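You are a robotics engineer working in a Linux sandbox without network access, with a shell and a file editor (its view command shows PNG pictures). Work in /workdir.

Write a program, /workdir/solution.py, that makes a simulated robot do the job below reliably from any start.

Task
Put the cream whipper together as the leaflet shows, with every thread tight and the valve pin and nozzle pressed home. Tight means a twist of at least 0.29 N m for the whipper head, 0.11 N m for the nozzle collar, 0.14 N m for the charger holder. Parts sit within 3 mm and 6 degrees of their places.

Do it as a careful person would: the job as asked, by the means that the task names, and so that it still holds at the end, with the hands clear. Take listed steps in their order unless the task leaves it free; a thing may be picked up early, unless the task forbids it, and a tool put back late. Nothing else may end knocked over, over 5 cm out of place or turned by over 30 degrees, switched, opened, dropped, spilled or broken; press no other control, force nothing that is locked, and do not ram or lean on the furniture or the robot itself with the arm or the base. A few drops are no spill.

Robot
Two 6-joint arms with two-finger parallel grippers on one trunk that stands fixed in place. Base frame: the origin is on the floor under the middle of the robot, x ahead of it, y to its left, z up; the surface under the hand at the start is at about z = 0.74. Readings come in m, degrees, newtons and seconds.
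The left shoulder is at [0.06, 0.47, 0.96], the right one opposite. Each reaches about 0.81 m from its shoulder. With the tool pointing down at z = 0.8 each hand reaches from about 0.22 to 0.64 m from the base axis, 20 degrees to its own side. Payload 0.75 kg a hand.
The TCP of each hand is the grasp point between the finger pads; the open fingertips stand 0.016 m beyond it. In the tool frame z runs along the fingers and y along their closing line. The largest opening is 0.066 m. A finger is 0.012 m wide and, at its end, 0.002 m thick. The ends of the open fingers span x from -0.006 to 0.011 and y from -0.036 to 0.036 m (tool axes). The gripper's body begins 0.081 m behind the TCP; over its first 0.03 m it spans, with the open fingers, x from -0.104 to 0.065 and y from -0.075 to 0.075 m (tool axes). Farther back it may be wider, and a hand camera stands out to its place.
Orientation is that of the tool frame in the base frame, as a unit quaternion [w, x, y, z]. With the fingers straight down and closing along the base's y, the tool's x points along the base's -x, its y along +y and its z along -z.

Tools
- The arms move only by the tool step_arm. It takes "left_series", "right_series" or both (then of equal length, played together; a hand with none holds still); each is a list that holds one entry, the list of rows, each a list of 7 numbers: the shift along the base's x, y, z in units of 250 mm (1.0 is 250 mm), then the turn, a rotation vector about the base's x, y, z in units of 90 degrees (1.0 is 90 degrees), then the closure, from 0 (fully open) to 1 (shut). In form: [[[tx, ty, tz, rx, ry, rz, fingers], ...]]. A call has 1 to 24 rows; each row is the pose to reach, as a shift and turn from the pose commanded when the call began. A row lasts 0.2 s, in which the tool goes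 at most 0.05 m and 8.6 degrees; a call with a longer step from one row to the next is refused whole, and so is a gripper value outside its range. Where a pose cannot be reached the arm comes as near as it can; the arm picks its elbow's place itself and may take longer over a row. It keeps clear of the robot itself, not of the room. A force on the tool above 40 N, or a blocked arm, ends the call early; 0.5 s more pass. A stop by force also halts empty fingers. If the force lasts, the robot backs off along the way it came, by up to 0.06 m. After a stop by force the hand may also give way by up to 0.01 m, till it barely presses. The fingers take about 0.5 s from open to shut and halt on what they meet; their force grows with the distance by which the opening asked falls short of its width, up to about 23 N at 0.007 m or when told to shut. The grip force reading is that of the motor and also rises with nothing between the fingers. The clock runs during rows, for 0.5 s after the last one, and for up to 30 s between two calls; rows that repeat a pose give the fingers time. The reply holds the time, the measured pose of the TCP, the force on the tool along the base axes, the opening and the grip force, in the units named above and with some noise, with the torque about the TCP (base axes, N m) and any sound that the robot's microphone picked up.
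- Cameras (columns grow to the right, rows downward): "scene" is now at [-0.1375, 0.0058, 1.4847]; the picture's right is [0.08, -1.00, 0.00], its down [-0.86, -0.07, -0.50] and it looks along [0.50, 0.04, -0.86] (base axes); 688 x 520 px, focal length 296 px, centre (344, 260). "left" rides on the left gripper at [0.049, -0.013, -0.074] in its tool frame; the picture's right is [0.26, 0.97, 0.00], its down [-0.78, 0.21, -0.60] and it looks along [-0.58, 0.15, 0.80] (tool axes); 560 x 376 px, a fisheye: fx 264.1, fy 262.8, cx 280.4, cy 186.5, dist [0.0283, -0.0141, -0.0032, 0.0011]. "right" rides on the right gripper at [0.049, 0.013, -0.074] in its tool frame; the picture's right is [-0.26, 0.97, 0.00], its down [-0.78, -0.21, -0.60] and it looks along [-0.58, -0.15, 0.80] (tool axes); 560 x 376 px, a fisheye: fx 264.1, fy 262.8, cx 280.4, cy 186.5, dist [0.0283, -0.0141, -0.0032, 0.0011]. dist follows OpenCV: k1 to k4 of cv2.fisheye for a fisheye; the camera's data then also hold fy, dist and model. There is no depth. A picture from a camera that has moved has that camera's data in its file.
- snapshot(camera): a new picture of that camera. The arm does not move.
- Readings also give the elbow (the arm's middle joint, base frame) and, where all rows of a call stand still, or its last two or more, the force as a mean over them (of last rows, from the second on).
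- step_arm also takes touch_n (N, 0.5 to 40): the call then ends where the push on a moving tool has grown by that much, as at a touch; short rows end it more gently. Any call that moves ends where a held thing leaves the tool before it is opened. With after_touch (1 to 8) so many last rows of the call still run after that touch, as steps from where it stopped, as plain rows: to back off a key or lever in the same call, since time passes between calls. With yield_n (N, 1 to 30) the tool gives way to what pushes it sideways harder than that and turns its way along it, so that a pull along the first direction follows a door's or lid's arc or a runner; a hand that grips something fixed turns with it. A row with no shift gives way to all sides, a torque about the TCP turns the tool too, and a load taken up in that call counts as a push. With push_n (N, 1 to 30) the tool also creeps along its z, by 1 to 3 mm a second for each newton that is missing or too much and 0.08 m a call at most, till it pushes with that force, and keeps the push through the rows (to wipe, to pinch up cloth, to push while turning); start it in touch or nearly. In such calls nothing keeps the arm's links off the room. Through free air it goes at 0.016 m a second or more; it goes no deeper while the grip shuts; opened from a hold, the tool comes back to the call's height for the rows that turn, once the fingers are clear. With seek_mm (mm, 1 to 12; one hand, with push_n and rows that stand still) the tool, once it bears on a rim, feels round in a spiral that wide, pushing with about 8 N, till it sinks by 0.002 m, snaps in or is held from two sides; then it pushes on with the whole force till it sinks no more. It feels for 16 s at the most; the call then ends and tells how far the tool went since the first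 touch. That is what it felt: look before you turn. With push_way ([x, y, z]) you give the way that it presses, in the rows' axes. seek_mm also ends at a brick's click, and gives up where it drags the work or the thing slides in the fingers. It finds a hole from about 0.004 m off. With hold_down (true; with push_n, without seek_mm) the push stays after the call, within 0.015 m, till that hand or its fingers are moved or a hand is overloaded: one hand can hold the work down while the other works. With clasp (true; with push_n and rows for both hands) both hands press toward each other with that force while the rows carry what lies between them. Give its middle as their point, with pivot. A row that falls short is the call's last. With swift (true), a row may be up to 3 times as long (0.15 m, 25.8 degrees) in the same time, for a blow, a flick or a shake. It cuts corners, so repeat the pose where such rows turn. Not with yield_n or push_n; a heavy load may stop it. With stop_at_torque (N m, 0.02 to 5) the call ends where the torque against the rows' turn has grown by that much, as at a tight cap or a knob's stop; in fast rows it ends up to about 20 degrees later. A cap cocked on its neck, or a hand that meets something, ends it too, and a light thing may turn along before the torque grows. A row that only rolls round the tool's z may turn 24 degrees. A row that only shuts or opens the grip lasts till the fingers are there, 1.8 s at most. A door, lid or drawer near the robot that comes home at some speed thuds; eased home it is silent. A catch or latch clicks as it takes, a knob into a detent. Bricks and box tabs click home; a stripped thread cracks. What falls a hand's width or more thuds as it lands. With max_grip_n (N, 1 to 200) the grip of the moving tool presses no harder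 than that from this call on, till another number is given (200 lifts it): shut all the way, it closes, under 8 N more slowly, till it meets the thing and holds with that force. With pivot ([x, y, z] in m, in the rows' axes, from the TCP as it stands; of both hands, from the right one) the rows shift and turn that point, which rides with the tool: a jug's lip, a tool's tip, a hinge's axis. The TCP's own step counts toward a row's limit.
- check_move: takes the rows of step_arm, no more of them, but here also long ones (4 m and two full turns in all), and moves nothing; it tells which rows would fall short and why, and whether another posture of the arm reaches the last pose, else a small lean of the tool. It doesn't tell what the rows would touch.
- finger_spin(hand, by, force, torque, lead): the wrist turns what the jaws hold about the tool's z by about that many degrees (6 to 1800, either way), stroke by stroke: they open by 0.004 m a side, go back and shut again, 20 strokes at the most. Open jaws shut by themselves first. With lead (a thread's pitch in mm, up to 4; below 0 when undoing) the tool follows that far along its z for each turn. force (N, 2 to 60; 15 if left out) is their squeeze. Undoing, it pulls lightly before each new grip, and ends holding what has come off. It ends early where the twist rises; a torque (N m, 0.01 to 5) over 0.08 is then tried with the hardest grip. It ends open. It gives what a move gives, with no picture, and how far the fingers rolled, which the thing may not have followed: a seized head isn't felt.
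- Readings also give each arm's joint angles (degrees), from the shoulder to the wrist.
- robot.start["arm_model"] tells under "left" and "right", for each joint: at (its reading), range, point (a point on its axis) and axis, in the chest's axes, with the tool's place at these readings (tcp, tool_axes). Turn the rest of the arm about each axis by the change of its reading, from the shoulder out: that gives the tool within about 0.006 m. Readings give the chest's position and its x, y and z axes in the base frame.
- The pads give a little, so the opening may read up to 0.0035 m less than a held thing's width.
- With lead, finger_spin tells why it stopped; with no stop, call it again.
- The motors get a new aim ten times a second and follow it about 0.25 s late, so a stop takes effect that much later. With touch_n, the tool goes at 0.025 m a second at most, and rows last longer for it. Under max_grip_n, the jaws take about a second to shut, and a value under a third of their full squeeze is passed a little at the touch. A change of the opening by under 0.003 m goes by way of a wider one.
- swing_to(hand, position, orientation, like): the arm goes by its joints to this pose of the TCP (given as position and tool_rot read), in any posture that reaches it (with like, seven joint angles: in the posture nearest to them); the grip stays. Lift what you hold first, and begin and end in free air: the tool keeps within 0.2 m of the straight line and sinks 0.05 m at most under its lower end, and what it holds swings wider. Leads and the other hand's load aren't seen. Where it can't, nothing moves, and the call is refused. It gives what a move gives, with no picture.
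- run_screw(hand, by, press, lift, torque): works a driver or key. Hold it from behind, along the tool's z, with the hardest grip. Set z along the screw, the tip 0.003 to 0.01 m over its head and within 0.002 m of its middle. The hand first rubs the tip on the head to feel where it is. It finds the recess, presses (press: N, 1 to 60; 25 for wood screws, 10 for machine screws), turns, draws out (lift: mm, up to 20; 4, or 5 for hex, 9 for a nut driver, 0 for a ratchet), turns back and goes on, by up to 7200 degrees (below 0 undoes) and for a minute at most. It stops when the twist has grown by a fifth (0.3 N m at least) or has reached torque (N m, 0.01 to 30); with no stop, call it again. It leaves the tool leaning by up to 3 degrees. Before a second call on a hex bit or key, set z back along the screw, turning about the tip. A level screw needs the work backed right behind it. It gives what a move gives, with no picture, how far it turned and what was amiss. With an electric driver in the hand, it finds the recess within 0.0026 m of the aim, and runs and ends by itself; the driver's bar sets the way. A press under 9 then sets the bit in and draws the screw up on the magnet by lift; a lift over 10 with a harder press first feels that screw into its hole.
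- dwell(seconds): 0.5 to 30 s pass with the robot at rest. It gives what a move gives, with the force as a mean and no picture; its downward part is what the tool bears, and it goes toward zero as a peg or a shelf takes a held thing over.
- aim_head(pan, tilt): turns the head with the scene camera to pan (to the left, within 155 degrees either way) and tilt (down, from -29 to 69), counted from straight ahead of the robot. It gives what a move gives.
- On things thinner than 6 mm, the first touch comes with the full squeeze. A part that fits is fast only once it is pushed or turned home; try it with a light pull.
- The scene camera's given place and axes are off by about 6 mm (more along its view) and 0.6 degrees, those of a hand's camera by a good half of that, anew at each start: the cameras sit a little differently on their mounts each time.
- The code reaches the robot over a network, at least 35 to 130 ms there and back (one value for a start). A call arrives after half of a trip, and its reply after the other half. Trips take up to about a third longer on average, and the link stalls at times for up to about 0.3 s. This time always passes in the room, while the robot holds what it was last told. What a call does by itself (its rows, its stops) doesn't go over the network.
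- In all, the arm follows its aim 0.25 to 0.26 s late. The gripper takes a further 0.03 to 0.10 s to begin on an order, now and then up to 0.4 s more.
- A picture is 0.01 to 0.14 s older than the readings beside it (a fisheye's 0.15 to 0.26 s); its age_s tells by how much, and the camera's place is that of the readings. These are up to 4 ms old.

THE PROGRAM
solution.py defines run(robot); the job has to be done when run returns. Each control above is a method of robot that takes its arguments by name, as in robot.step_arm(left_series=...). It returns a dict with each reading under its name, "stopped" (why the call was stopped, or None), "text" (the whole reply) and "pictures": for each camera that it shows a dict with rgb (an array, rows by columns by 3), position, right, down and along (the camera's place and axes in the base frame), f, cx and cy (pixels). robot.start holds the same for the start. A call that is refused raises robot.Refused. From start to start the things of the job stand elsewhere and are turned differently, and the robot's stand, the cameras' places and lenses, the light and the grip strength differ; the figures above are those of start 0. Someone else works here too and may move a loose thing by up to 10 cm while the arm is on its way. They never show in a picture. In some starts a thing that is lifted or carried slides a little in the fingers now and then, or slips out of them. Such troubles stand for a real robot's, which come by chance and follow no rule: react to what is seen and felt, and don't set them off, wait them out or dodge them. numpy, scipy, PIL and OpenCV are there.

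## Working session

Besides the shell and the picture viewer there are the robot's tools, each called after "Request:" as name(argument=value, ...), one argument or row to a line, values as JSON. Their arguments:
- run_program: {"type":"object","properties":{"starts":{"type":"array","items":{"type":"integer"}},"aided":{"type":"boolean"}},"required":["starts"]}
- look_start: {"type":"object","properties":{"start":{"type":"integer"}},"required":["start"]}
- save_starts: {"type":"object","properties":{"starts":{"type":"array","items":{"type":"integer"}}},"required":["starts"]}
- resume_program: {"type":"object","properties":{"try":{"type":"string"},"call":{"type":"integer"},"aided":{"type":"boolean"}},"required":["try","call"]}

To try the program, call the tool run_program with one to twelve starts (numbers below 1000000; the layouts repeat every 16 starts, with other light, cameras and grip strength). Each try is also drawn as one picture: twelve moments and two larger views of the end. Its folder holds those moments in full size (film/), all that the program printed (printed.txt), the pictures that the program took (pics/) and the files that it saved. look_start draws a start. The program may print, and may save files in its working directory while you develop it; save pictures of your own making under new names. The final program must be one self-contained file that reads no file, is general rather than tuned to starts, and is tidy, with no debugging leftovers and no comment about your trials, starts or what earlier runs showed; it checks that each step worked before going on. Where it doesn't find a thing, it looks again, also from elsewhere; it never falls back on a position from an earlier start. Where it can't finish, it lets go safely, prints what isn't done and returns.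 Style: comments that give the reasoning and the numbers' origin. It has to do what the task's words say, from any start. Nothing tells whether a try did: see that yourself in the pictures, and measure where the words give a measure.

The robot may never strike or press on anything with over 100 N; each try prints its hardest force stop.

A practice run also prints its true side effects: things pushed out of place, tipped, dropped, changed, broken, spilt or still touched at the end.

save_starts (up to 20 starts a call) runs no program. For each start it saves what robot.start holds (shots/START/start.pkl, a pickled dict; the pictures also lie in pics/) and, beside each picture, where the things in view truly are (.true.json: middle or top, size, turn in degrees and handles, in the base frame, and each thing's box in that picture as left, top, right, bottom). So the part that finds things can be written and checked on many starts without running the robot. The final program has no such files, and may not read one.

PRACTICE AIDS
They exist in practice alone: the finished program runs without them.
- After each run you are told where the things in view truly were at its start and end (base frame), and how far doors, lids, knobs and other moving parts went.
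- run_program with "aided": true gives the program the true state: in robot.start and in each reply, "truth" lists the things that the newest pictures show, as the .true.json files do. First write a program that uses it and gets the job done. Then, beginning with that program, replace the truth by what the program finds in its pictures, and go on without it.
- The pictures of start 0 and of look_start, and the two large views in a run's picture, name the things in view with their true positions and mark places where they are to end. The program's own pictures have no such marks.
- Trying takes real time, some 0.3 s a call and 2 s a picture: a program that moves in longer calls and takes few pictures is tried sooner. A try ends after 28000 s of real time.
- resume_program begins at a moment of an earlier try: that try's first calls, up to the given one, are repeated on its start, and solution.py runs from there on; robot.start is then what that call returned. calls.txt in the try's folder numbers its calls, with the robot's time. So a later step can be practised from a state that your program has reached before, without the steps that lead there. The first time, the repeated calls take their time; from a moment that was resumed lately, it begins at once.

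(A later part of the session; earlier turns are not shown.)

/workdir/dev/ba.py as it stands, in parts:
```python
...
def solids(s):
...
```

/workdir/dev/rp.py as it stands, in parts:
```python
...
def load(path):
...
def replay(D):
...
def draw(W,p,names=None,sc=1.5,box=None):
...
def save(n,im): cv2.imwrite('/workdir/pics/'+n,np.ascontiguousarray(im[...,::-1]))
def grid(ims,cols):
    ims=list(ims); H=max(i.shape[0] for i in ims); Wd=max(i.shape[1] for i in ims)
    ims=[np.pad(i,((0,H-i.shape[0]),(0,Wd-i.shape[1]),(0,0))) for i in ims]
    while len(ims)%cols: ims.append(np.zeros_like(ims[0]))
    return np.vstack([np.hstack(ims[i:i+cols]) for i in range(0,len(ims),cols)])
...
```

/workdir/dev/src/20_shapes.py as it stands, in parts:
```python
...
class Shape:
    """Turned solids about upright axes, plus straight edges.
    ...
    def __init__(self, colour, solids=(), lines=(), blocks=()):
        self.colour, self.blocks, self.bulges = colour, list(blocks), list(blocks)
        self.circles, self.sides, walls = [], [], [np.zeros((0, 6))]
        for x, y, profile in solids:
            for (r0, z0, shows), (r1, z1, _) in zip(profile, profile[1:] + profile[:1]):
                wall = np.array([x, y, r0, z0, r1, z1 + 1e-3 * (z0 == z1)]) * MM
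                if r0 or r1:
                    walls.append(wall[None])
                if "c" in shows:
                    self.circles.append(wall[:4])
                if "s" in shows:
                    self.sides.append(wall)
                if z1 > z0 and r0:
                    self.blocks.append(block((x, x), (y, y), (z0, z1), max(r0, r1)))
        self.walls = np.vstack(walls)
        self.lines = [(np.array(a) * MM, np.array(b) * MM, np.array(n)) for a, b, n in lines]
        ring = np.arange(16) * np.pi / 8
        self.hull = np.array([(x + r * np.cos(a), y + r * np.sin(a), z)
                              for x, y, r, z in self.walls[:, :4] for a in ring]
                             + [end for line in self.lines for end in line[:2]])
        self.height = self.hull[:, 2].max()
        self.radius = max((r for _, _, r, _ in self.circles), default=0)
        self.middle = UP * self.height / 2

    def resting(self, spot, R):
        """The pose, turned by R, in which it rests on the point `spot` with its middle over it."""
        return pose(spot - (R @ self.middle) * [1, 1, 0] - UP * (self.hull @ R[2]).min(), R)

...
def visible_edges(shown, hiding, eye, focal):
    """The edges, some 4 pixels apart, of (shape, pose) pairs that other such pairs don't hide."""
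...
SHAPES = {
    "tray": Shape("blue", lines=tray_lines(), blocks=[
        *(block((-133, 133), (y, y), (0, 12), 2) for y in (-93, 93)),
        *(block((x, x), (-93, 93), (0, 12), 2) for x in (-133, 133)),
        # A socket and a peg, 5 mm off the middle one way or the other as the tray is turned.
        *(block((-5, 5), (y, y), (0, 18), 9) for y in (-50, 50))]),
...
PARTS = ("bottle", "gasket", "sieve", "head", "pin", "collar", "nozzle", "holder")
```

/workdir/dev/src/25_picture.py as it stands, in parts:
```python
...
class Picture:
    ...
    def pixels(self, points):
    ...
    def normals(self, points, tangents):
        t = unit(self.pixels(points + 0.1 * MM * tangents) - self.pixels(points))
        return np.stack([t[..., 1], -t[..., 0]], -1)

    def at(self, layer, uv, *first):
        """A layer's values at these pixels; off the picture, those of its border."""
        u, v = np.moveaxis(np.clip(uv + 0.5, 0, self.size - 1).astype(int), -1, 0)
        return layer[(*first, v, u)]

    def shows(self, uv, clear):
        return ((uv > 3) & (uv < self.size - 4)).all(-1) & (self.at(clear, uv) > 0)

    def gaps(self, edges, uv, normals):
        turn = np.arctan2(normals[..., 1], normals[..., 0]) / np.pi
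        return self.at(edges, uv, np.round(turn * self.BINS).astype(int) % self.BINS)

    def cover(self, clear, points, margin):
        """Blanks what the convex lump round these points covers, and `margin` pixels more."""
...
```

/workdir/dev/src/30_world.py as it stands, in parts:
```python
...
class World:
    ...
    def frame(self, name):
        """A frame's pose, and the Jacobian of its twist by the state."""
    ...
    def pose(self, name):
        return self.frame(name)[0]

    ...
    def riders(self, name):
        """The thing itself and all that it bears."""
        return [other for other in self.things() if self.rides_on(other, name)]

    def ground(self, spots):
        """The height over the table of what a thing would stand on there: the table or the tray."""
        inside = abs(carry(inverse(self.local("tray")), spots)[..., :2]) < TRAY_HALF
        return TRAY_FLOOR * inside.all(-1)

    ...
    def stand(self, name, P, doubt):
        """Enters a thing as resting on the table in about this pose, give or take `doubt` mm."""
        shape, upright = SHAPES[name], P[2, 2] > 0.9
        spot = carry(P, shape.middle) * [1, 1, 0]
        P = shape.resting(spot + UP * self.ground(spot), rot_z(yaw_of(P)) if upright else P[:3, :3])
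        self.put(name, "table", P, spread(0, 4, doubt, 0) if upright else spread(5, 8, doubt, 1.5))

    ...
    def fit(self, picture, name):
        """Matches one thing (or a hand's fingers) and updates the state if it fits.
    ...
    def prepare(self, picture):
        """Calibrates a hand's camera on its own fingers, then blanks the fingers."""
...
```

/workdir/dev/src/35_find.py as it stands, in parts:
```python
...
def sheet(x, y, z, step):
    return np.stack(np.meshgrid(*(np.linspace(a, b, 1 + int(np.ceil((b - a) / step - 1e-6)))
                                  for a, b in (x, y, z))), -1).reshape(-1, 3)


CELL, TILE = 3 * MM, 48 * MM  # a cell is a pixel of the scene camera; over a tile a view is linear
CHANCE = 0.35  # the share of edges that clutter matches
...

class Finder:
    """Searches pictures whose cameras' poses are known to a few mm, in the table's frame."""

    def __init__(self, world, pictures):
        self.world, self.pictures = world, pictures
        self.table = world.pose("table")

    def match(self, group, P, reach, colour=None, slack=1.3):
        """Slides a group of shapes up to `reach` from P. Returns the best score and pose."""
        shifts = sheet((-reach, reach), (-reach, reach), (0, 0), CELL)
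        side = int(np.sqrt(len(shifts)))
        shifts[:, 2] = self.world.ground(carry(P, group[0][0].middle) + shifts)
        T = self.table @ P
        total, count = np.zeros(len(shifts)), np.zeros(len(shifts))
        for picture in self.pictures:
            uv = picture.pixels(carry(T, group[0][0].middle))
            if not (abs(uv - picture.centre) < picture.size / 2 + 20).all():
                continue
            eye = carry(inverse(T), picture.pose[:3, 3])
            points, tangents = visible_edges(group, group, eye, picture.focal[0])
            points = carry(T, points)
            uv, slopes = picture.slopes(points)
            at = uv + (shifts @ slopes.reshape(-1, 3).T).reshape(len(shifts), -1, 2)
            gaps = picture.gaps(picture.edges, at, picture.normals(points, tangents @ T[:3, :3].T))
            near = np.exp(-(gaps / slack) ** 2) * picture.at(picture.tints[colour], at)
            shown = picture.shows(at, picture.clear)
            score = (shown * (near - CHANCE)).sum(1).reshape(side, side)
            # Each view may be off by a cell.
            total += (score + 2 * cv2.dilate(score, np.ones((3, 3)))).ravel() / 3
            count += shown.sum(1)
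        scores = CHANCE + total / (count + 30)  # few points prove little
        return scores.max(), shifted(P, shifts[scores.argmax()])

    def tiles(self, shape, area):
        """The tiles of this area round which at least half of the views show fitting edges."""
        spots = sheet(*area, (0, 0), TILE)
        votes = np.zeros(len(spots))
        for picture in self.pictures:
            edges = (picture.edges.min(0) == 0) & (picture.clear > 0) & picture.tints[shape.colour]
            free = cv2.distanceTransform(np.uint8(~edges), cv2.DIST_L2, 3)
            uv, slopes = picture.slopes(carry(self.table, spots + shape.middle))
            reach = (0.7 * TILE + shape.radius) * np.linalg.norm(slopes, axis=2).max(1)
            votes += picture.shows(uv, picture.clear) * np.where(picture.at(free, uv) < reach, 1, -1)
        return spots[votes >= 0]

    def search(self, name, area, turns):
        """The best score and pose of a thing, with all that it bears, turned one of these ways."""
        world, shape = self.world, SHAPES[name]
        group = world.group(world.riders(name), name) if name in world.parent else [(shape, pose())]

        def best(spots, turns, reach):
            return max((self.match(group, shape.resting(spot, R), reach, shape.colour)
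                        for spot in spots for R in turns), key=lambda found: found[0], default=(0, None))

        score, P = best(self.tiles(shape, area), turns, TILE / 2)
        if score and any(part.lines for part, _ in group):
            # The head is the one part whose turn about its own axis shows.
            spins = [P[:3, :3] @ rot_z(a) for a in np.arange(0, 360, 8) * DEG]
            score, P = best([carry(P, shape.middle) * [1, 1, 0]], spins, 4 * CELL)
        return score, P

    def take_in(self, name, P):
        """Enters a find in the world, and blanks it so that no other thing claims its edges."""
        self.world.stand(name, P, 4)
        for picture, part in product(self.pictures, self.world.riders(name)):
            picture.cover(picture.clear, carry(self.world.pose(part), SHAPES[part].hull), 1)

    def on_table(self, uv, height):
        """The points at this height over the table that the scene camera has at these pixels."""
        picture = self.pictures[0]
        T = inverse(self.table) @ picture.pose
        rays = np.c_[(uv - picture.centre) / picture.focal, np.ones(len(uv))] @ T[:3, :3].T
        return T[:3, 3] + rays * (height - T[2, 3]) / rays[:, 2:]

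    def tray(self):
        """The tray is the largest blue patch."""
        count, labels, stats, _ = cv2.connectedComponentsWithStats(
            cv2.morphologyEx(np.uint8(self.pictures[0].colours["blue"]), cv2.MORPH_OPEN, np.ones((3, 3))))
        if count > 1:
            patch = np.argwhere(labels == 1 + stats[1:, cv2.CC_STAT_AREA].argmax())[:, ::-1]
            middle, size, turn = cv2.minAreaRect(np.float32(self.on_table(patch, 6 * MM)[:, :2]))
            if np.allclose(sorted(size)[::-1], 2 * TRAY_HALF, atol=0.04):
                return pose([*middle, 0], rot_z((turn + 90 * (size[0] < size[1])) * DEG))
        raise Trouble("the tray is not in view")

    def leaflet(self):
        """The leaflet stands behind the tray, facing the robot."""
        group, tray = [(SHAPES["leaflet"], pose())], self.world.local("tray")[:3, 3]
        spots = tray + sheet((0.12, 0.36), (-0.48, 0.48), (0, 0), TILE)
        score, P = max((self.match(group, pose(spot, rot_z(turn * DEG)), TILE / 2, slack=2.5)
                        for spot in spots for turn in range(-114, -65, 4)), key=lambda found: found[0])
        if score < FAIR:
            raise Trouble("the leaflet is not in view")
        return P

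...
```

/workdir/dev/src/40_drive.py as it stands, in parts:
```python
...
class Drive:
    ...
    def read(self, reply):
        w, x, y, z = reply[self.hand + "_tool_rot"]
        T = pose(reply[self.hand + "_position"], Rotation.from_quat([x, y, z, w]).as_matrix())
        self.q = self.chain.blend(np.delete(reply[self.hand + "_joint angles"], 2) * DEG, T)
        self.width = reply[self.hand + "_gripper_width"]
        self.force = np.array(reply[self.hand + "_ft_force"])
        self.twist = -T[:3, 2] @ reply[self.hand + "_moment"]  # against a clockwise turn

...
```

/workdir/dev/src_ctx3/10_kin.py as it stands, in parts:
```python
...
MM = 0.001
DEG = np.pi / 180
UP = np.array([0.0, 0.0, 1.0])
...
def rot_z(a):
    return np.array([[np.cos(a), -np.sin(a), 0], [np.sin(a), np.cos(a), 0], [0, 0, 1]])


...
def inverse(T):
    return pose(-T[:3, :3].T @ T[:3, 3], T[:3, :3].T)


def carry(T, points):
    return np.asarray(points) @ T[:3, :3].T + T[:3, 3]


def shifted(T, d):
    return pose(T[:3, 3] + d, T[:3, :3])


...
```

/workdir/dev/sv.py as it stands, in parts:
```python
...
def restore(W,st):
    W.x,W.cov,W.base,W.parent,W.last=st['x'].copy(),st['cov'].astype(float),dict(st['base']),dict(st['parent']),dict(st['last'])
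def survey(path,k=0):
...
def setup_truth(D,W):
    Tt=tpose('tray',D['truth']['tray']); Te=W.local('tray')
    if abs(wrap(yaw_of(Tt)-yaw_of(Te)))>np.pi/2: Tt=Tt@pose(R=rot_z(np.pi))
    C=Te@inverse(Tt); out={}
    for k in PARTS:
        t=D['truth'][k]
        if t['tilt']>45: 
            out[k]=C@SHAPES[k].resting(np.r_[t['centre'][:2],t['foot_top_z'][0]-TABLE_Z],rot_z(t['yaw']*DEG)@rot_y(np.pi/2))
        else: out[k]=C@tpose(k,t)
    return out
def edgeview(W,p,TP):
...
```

View /workdir/pics/a.png

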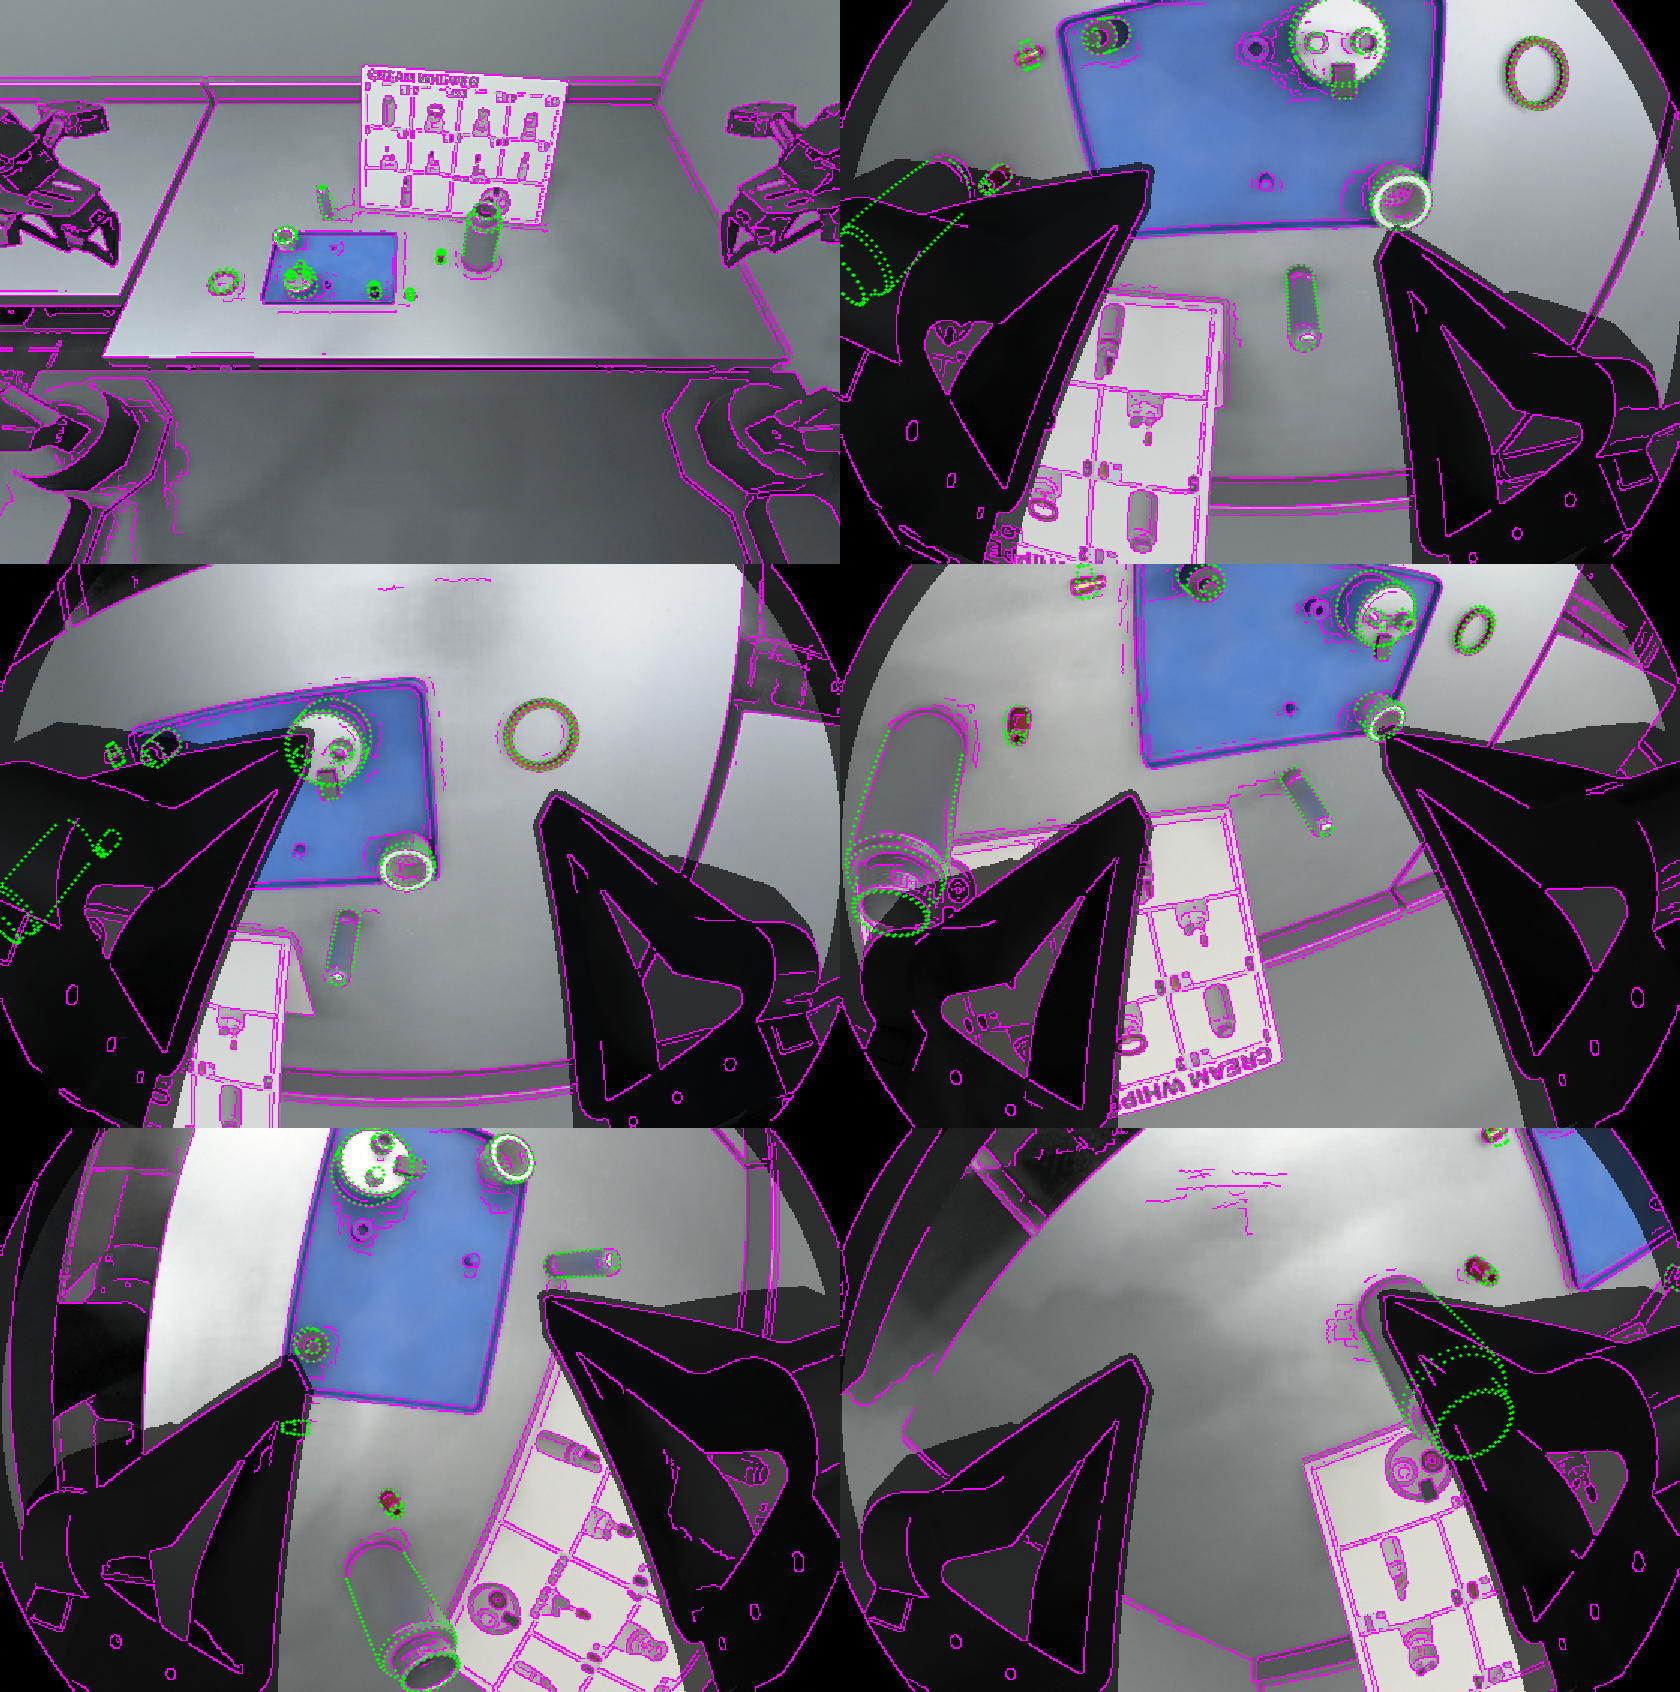

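```bash
cd /workdir/dev; export OMP_NUM_THREADS=1 OPENBLAS_NUM_THREADS=1; python3 - <<'E'
import re
p='src/35_find.py'; s=open(p).read()
a=s.index('class Finder:'); b=s.index('    def on_table(')
new='''class Finder:
    """Searches pictures whose cameras' poses are known to a few mm, in the table's frame."""

    def __init__(self, world, pictures):
        self.world, self.pictures = world, pictures
        self.table = world.pose("table")

    def boards(self, colour, slack=1.3):
        """For each picture, what an edge at a pixel scores, and whether the pixel counts.

        The layers for the edges' directions lie one under the other, so that one lookup does all.
        """
        boards = []
        for picture in self.pictures:
            counts = np.pad(np.float32(picture.clear[3:-3, 3:-3]), 3)
            near = np.exp(-(picture.edges / slack) ** 2) * picture.tints[colour]
            board = np.stack(np.broadcast_arrays((near - CHANCE) * counts, counts), -1)
            boards.append(np.float32(board).reshape(-1, picture.size[0], 2))
        return boards

    def match(self, boards, group, P, reach):
        """Slides a group of shapes up to `reach` from P. Returns the best score and pose."""
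        shifts = sheet((-reach, reach), (-reach, reach), (0, 0), CELL)
        side = int(np.sqrt(len(shifts)))
        shifts[:, 2] = self.world.ground(carry(P, group[0][0].middle) + shifts)
        T, moves = self.table @ P, np.float32(np.c_[shifts, np.ones(len(shifts))])
        total, count = 0, 0
        for picture, board in zip(self.pictures, boards):
            uv = picture.pixels(carry(T, group[0][0].middle))
            if not (abs(uv - picture.centre) < picture.size / 2 + 20).all():
                continue
            eye = carry(inverse(T), picture.pose[:3, 3])
            points, tangents = visible_edges(group, group, eye, picture.focal[0])
            points = carry(T, points)
            uv, slopes = picture.slopes(points)
            layer = picture.layer(np.einsum("pck,pk->pc", slopes, tangents @ T[:3, :3].T)[:, ::-1] * [1, -1])
            u, v = (moves @ np.float32(np.c_[slopes[:, k], uv[:, k]].T) for k in (0, 1))
            v = np.clip(v, 0, np.float32(picture.size[1] - 1)) + np.float32(layer * picture.size[1])
            score, shown = cv2.reduce(cv2.remap(board, u, v, cv2.INTER_NEAREST), 1, cv2.REDUCE_SUM)[:, 0].T
            score = score.reshape(side, side)
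            # Each view may be off by a cell.
            total, count = total + (score + 2 * cv2.dilate(score, np.ones((3, 3)))).ravel() / 3, count + shown
        scores = CHANCE + np.atleast_1d(total / (count + 30))  # few points prove little
        return scores.max(), shifted(P, shifts[scores.argmax()])

    def tiles(self, shape, area):
        """The tiles of this area with a spot round which most views show edges of the right colour."""
        tiles = sheet(*area, (0, 0), TILE)
        spots = tiles[:, None] + sheet((-2, 2), (-2, 2), (0, 0), 1) * TILE / 5 + UP * min(shape.radius, shape.height / 2)
        votes = np.zeros(spots.shape[:2])
        for picture in self.pictures:
            edges = (picture.edges.min(0) == 0) & (picture.clear > 0) & picture.tints[shape.colour]
            free = cv2.distanceTransform(np.uint8(~edges), cv2.DIST_L2, 3)
            uv, slopes = picture.slopes(carry(self.table, spots.reshape(-1, 3)))
            reach = (shape.radius + 6 * MM) * np.linalg.norm(slopes, axis=2).max(1)
            near = np.where(picture.at(free, uv) < reach, 1, -2)
            votes += (picture.shows(uv, picture.clear) * near).reshape(votes.shape)
        votes = votes.max(1)
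        return tiles[[k for k in np.argsort(-votes)[:80] if votes[k] > 0]]

    def search(self, name, area, turns):
        """The best score and pose of a thing, with all that it bears, turned one of these ways."""
        world, shape = self.world, SHAPES[name]
        group = world.group(world.riders(name), name) if name in world.parent else [(shape, pose())]
        boards = self.boards(shape.colour)

        def best(group, spots, turns, reach):
            return max((self.match(boards, group, shape.resting(spot, R), reach)
                        for spot in spots for R in turns), key=lambda found: found[0], default=(0, None))

        # First only what is round about the thing's axis, then every turn about that axis.
        cores = [(part.core, T) for part, T in group if np.hypot(*T[:2, 3]) < 5 * MM]
        score, P = best(cores, self.tiles(shape, area), turns, TILE / 2)
        if score and any(part.lines for part, _ in group):
            spins = [P[:3, :3] @ rot_z(a) for a in np.arange(0, 360, 8) * DEG]
            P = best(group, [carry(P, shape.middle) * [1, 1, 0]], spins, CELL)[1]
        return score, P

    def take_in(self, name, P):
        """Enters a find in the world, and blanks it so that no other thing claims its edges."""
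        self.world.stand(name, P, 4)
        for picture, part in product(self.pictures, self.world.riders(name)):
            picture.cover(picture.clear, carry(self.world.pose(part), SHAPES[part].hull), 1)

'''
s=s[:a]+new+s[b:]
s=s.replace('''        score, P = max((self.match(group, pose(spot, rot_z(turn * DEG)), TILE / 2, slack=2.5)''','''        boards = self.boards(None, slack=2.5)
        score, P = max((self.match(boards, group, pose(spot, rot_z(turn * DEG)), TILE / 2)''')
open(p,'w').write(s)
p='src/25_picture.py'; s=open(p).read()
s=s.replace('''    def gaps(self, edges, uv, normals):
        turn = np.arctan2(normals[..., 1], normals[..., 0]) / np.pi
        return self.at(edges, uv, np.round(turn * self.BINS).astype(int) % self.BINS)
''','''    def layer(self, normals):
        turn = np.arctan2(normals[..., 1], normals[..., 0]) / np.pi
        return np.round(turn * self.BINS).astype(int) % self.BINS

    def gaps(self, edges, uv, normals):
        return self.at(edges, uv, self.layer(normals))
''')
open(p,'w').write(s)
p='src/20_shapes.py'; s=open(p).read()
s=s.replace('''        self.middle = UP * self.height / 2
''','''        self.middle = UP * self.height / 2
        self.core = Shape(colour, solids[:1]) if len(solids) > 1 else self
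''')
open(p,'w').write(s)
E
sed -i "s/rot_z(t\['yaw'\]\*DEG)@rot_y(np.pi\/2))/rot_z(t['yaw']*DEG-np.pi\/2)@rot_y(np.pi\/2))/" sv.py
cat > s4.py <<'E'
exec(open('sv.py').read())
for s in sys.argv[1:]:
    D,S,W,pics=survey('../runs/023_start%s'%s); TP=setup_truth(D,W); F=Finder(W,pics)
    area=(S['front']+.01,S['front']+.48),(-.62,.52)
    for p in pics: p.cover(p.clear,carry(W.pose('leaflet'),SHAPES['leaflet'].hull),3)
    out=[]; t0=time.time()
    for n in PARTS:
        sh=SHAPES[n]; B=F.boards(sh.colour); T=F.tiles(sh,area)
        R=[F.match(B,[(sh.core,pose())],sh.resting(t,np.eye(3)),TILE/2) for t in T]
        c=carry(TP[n],sh.middle)[:2]
        d=[np.linalg.norm(P[:2,3]-c) for _,P in R]
        tr=max([r[0] for r,x in zip(R,d) if x<.012],default=0); fa=max([r[0] for r,x in zip(R,d) if x>=.012],default=0)
        out.append('%s %d %.2f/%.2f'%(n[:3],len(T),tr,fa))
    print(s,' | '.join(out),'%.1fs'%(time.time()-t0),flush=True)
E
(python3 s4.py 16 17 18 19 20 22 > /tmp/a.txt & python3 s4.py 24 25 27 28 30 31 > /tmp/b.txt; wait); cat /tmp/a.txt /tmp/b.txt
```

```text
16 bot 80 0.52/0.23 | gas 22 0.65/0.11 | sie 80 0.64/0.38 | hea 80 0.47/0.29 | pin 2 0.28/0.25 | col 35 0.48/0.25 | noz 6 0.58/0.23 | hol 80 0.67/0.37 10.7s
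17 bot 80 0.49/0.21 | gas 19 0.78/0.12 | sie 80 0.60/0.46 | hea 80 0.51/0.32 | pin 3 0.57/0.18 | col 37 0.61/0.25 | noz 10 0.52/0.19 | hol 80 0.66/0.44 12.2s
18 bot 80 0.50/0.40 | gas 20 0.58/0.14 | sie 80 0.61/0.40 | hea 80 0.51/0.32 | pin 4 0.41/0.00 | col 67 0.40/0.35 | noz 12 0.53/0.21 | hol 80 0.58/0.42 11.4s
19 bot 80 0.00/0.35 | gas 18 0.75/0.09 | sie 80 0.72/0.46 | hea 80 0.49/0.31 | pin 3 0.56/0.00 | col 58 0.58/0.31 | noz 10 0.64/0.19 | hol 80 0.00/0.49 10.6s
20 bot 80 0.51/0.26 | gas 15 0.71/0.10 | sie 80 0.61/0.38 | hea 80 0.58/0.39 | pin 2 0.47/0.00 | col 33 0.49/0.35 | noz 11 0.55/0.21 | hol 80 0.63/0.36 11.6s
22 bot 80 0.00/0.30 | gas 19 0.69/0.08 | sie 80 0.59/0.37 | hea 80 0.48/0.35 | pin 3 0.43/0.18 | col 41 0.59/0.35 | noz 10 0.60/0.21 | hol 80 0.66/0.50 12.7s
24 bot 80 0.56/0.26 | gas 22 0.66/0.09 | sie 80 0.00/0.32 | hea 80 0.52/0.26 | pin 1 0.48/0.00 | col 57 0.44/0.26 | noz 11 0.52/0.19 | hol 80 0.70/0.35 12.1s
25 bot 80 0.41/0.28 | gas 21 0.64/0.15 | sie 80 0.61/0.38 | hea 80 0.41/0.30 | pin 2 0.45/0.00 | col 40 0.39/0.40 | noz 10 0.40/0.22 | hol 80 0.35/0.45 12.1s
27 bot 80 0.51/0.43 | gas 22 0.69/0.16 | sie 80 0.40/0.46 | hea 80 0.53/0.48 | pin 4 0.25/0.20 | col 47 0.49/0.36 | noz 12 0.56/0.21 | hol 80 0.58/0.48 11.5s
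28 bot 80 0.58/0.36 | gas 14 0.69/0.08 | sie 80 0.71/0.48 | hea 80 0.63/0.35 | pin 2 0.45/0.00 | col 53 0.42/0.36 | noz 5 0.00/0.22 | hol 80 0.48/0.46 11.8s
30 bot 80 0.57/0.41 | gas 21 0.69/0.11 | sie 80 0.56/0.44 | hea 80 0.51/0.39 | pin 2 0.43/0.00 | col 18 0.44/0.21 | noz 10 0.60/0.21 | hol 80 0.64/0.43 13.6s
31 bot 80 0.52/0.27 | gas 21 0.73/0.09 | sie 80 0.64/0.38 | hea 80 0.56/0.44 | pin 2 0.51/0.00 | col 32 0.45/0.26 | noz 9 0.56/0.19 | hol 80 0.69/0.34 13.2s
```

```bash
cd /workdir/dev; export OMP_NUM_THREADS=1 OPENBLAS_NUM_THREADS=1; cat > s3.py <<'E'
exec(open('sv.py').read())
D,S,W,pics=survey('../runs/023_start%s'%sys.argv[1]); TP=setup_truth(D,W)
ims=[edgeview(W,p,TP) for p in pics]; ims[0]=ims[0][100:664,100:940]
save('a.png',cv2.resize(grid(ims,3),None,fx=.75,fy=.75,interpolation=cv2.INTER_AREA))
E
python3 s3.py 25
```

```text
(no output)
```

View /workdir/pics/a.png

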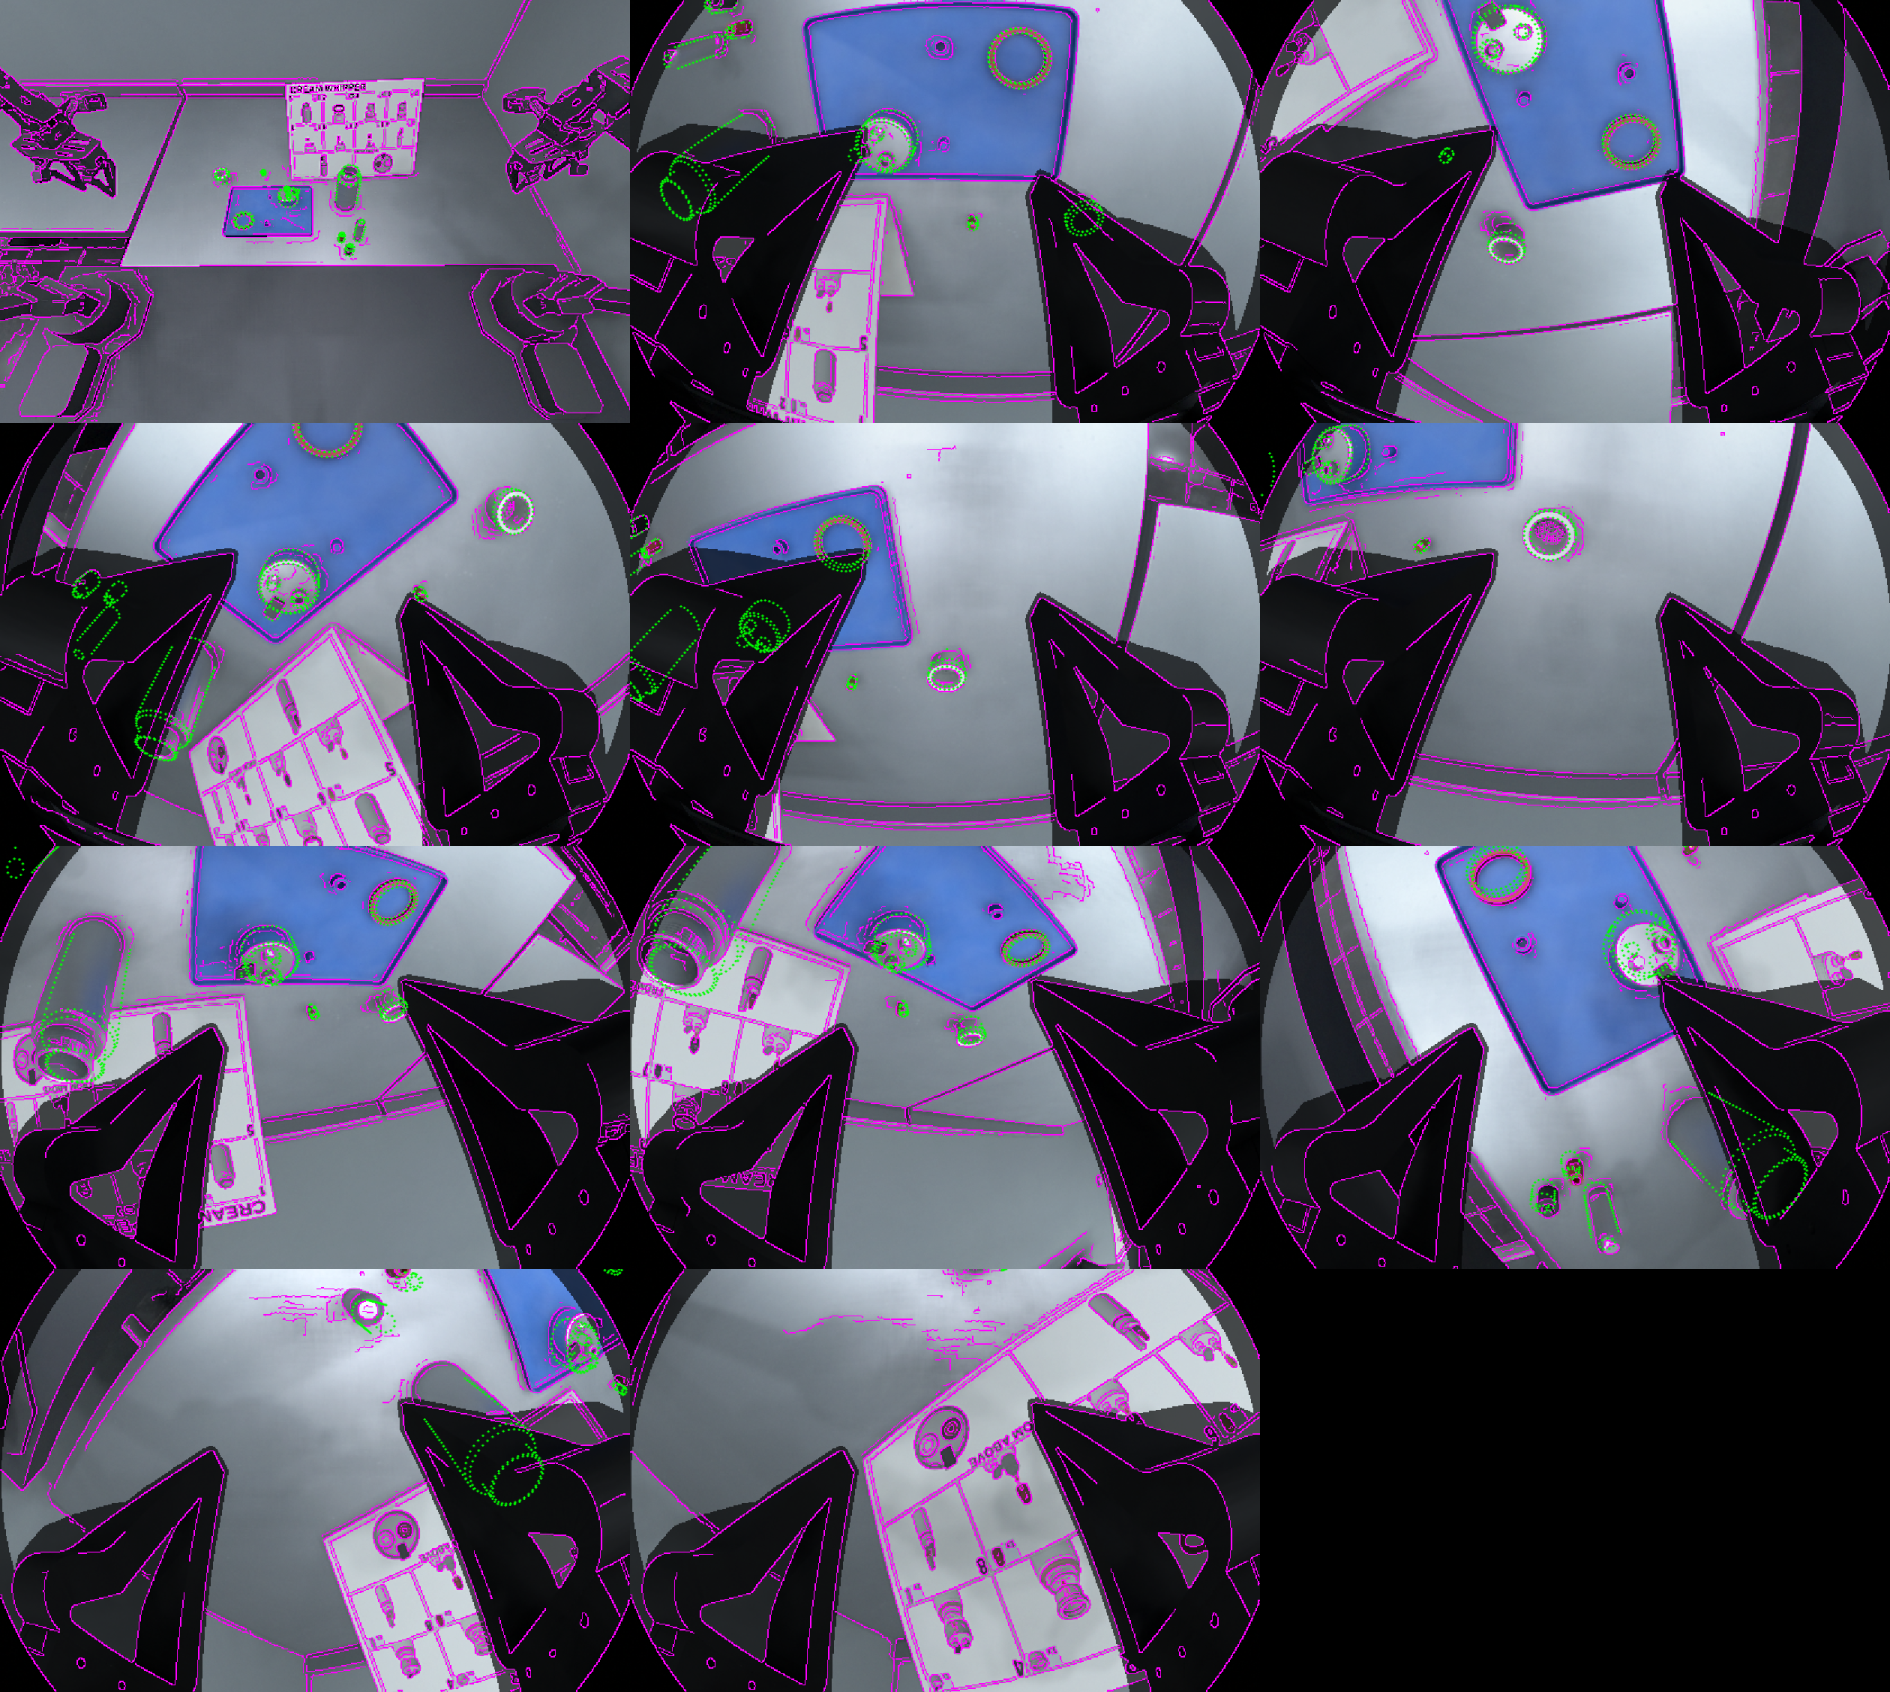

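```bash
cd /workdir/dev; export OMP_NUM_THREADS=1 OPENBLAS_NUM_THREADS=1; sed -i 's/for k in np.argsort(-votes)\[:80\] if votes\[k\] > 0\]\]/votes > 0]/; s/return tiles\[\[k votes > 0\]/return tiles[votes > 0]/' src/35_find.py; grep -n "return tiles" src/35_find.py
cat > s4.py <<'E'
exec(open('sv.py').read())
CHANCE=.2
for s in sys.argv[1:]:
    D,S,W,pics=survey('../runs/023_start%s'%s); TP=setup_truth(D,W); pics=pics[:1]; F=Finder(W,pics)
    area=(S['front']+.01,S['front']+.48),(-.62,.52)
    for p in pics:
        p.cover(p.clear,carry(W.pose('leaflet'),SHAPES['leaflet'].hull),3)
        for T,h,r in SHAPES['tray'].blocks: p.cover(p.clear,carry(W.pose('tray')@T,np.array(list(product((-1,1),repeat=3)))*(h+[r,r,0])),1)
    out=[]; t0=time.time()
    for n in PARTS:
        sh=SHAPES[n]; B=F.boards(sh.colour); T=F.tiles(sh,area)
        R=[F.match(B,[(sh.core,pose())],sh.resting(t,np.eye(3)),TILE/2) for t in T]
        c=carry(TP[n],sh.middle)[:2]
        d=[np.linalg.norm(P[:2,3]-c) for _,P in R]
        tr=max([r[0] for r,x in zip(R,d) if x<.012],default=0); fa=max([(r[0],tuple(r[1][:2,3])) for r,x in zip(R,d) if x>=.012],default=(0,(0,0)))
        near=min(PARTS,key=lambda k:np.linalg.norm(TP[k][:2,3]-fa[1])); near=near[:2] if np.linalg.norm(TP[near][:2,3]-fa[1])<.07 else '--'
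        out.append('%s %.2f/%.2f%s'%(n[:3],tr,fa[0],near))
    print(s,' | '.join(out),'%.1fs'%(time.time()-t0),flush=True)
E
(python3 s4.py 16 17 18 19 20 22 > /tmp/a.txt & python3 s4.py 24 25 27 28 30 31 > /tmp/b.txt; wait); cat /tmp/a.txt /tmp/b.txt
cat > s5.py <<'E'
exec(open('sv.py').read())
for s in sys.argv[1:]:
    D=load('../runs/023_start%s'%s); W,G=replay(D); o=[]
    for p in G:
        restore(W,p.e['world']); W.prepare(p)
        if p.camera!='scene': o.append('%s%.2f'%(p.camera[0],W.fit(p,'tray')))
    print(s,' '.join(o),(W.x[W.slot['right joints']]/DEG).round(1))
E
(python3 s5.py 16 17 18 19 20 22 > /tmp/a.txt & python3 s5.py 24 25 27 28 30 31 > /tmp/b.txt; wait); cat /tmp/a.txt /tmp/b.txt
```

```text
76:        return tiles[votes > 0]
16 bot 0.47/0.40bo | gas 0.56/0.21no | sie 0.40/0.44ga | hea 0.48/0.46ga | pin 0.27/0.28pi | col 0.31/0.22he | noz 0.44/0.28ga | hol 0.40/0.42ho 2.8s
17 bot 0.56/0.36ho | gas 0.53/0.20-- | sie 0.43/0.44ga | hea 0.48/0.48no | pin 0.39/0.16pi | col 0.33/0.27he | noz 0.38/0.26ga | hol 0.43/0.29he 2.6s
18 bot 0.48/0.39-- | gas 0.51/0.31ga | sie 0.43/0.42ga | hea 0.41/0.49ga | pin 0.37/0.00-- | col 0.39/0.28he | noz 0.41/0.25ga | hol 0.43/0.33-- 2.2s
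19 bot 0.53/0.48bo | gas 0.51/0.20no | sie 0.47/0.44he | hea 0.00/0.44ga | pin 0.37/0.19pi | col 0.36/0.32he | noz 0.38/0.26ga | hol 0.43/0.31bo 2.9s
20 bot 0.40/0.40he | gas 0.46/0.30ga | sie 0.45/0.41ga | hea 0.47/0.44ga | pin 0.38/0.35pi | col 0.36/0.30he | noz 0.37/0.24ga | hol 0.44/0.43ho 2.3s
22 bot 0.53/0.35bo | gas 0.50/0.20ga | sie 0.43/0.45ga | hea 0.41/0.44pi | pin 0.33/0.20pi | col 0.39/0.28he | noz 0.26/0.26ga | hol 0.43/0.37-- 1.9s
24 bot 0.56/0.36bo | gas 0.52/0.25no | sie 0.48/0.43ga | hea 0.46/0.46ga | pin 0.43/0.22pi | col 0.00/0.31co | noz 0.38/0.27ga | hol 0.42/0.29bo 2.6s
25 bot 0.47/0.42bo | gas 0.51/0.41ga | sie 0.45/0.47ga | hea 0.43/0.47ga | pin 0.35/0.14pi | col 0.37/0.30ho | noz 0.42/0.26ga | hol 0.45/0.29co 2.8s
27 bot 0.53/0.42bo | gas 0.49/0.27ga | sie 0.35/0.42ga | hea 0.43/0.45ga | pin 0.31/0.17pi | col 0.34/0.27si | noz 0.40/0.27ga | hol 0.50/0.35bo 1.9s
28 bot 0.56/0.39ga | gas 0.50/0.23ga | sie 0.38/0.47ga | hea 0.43/0.48ga | pin 0.37/0.16pi | col 0.32/0.29he | noz 0.45/0.27ga | hol 0.39/0.36bo 2.3s
30 bot 0.44/0.33-- | gas 0.51/0.20ga | sie 0.48/0.46ga | hea 0.47/0.46ga | pin 0.45/0.00-- | col 0.26/0.30he | noz 0.41/0.27ga | hol 0.40/0.34ho 1.6s
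31 bot 0.55/0.35bo | gas 0.52/0.22ga | sie 0.48/0.42ga | hea 0.46/0.43ga | pin 0.43/0.19pi | col 0.32/0.31ho | noz 0.39/0.26ga | hol 0.43/0.33bo 2.0s
16 l0.93 l0.94 l0.95 l0.89 l1.00 r0.93 r0.97 r0.93 r1.00 r0.00 [-0.8  0.5 -0.  -0.1 -0.3  0.2]
17 l0.92 l1.00 l0.93 l0.93 l0.89 r0.97 r0.97 r0.98 r0.00 r0.00 [ 1.3  0.9 -1.3 -4.  -1.7  1.7]
18 l0.80 l1.00 l0.76 l0.00 l0.71 r0.93 r0.96 r0.98 r0.92 r0.00 [-0.7  0.4 -0.6 -2.2 -0.7  3.6]
19 l0.98 l1.00 l1.00 l0.00 l1.00 r0.77 r0.96 r1.00 r0.92 r0.00 [ 0.8 -0.1  0.3 -2.2 -0.3 -2.4]
20 l0.93 l1.00 l0.96 l0.92 l1.00 r1.00 r0.99 r1.00 r0.96 r0.00 [-0.6 -0.4  0.8  1.8 -2.7  2.1]
22 l0.81 l1.00 l1.00 l0.89 l0.95 r0.94 r0.96 r0.98 r0.00 r0.00 [ 1.1  0.8 -0.2 -1.9 -1.1  0.5]
24 l0.87 l0.98 l0.88 l0.91 l1.00 r0.95 r0.93 r0.91 r1.00 r0.00 [-0.3  0.6 -0.8 -0.1  0.1 -4. ]
25 l0.85 l1.00 l0.94 l0.85 l1.00 r0.93 r0.83 r0.71 r0.74 r0.00 [-0.1 -0.2  1.3 -5.3  0.1 -6.4]
27 l0.96 l1.00 l1.00 l0.98 l1.00 r1.00 r0.95 r0.98 r0.52 r0.00 [-0.1  0.4 -0.5  0.3 -2.5 -0.2]
28 l0.79 l1.00 l0.98 l1.00 l1.00 r0.94 r0.95 r0.94 r0.00 r0.00 [-1.1  0.8 -0.7 -0.5  1.1 -1. ]
30 l0.91 l1.00 l0.91 l0.93 l0.90 r1.00 r0.97 r0.94 r0.91 r0.00 [ 1.1  0.5 -0.6 -2.7  1.  -2.8]
31 l0.92 l0.98 l0.96 l0.92 l0.97 r0.91 r0.96 r1.00 r0.94 r0.00 [ 0.1  0.7 -0.  -1.8 -1.3 -1.3]
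```

```bash
cd /workdir/dev; export OMP_NUM_THREADS=1 OPENBLAS_NUM_THREADS=1; cat > s6.py <<'E'
exec(open('sv.py').read())
D=load('../runs/023_start%s'%sys.argv[1]); W,G=replay(D); ims=[]
for p in G:
    restore(W,p.e['world']); W.prepare(p)
    if p.camera=='right':
        a=draw(W,p,['tray','right'],1.5); sh=W.fit(p,'tray'); ims+=[a,draw(W,p,['tray','right'],1.5)]
        print(round(sh,2),W.x[W.slot['right joints']]/DEG,np.sqrt(np.diag(W.cov))[W.slot['right joints']]/DEG,W.x[W.slot['right camera']]*[57,57,57,1e3,1e3,1e3],W.x[W.slot['right flex']]*[57,57,57,1e3,1e3,1e3],W.link.drives['right'].q/DEG)
save('a.png',grid(ims[:6],2))
E
python3 s6.py 25
```

```text
0.96 [ 1.48  0.66 -0.91 -7.8   2.05 -4.31] [0.46 0.64 1.09 0.71 0.83 1.22] [-0.15 -0.02  0.17 -0.53  2.72  2.65] [-0.02 -0.02 -0.01 -0.01  0.14  0.05] [62.83 21.96 80.72 -2.07 47.48 43.15]
0.82 [-0.33 -0.63  1.4  -4.92  0.23 -6.98] [0.39 0.61 0.97 0.61 0.68 1.05] [-0.24  0.03  0.12 -0.56  2.58  2.53] [-0.06  0.05 -0.06  0.98  0.34 -1.53] [58.18 17.07 89.38  4.85 42.26  5.96]
0.74 [-0.25  0.02  0.91 -5.11  0.34 -6.79] [0.33 0.56 0.94 0.52 0.65 0.89] [-0.26 -0.17  0.12 -0.34  2.55  2.74] [-0.14  0.07 -0.14  0.06 -0.12 -1.71] [ 58.89  30.8   73.12   5.21  45.22 164.9 ]
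0.71 [-0.12 -0.23  1.3  -5.34  0.15 -6.41] [0.17 0.44 0.76 0.21 0.62 0.33] [-0.24 -0.15  0.13 -0.38  2.58  2.72] [-0.05  0.01 -0.   -0.07 -0.18 -0.49] [ 46.93   5.23 100.42   5.49  72.82  73.75]
0 [-0.12 -0.23  1.3  -5.35  0.14 -6.41] [0.17 0.44 0.76 0.21 0.62 0.33] [-0.23 -0.13  0.13 -0.39  2.59  2.73] [-0.02  0.    0.   -0.02 -0.06 -0.17] [30.82 36.3  53.57  5.56 89.   57.19]
```

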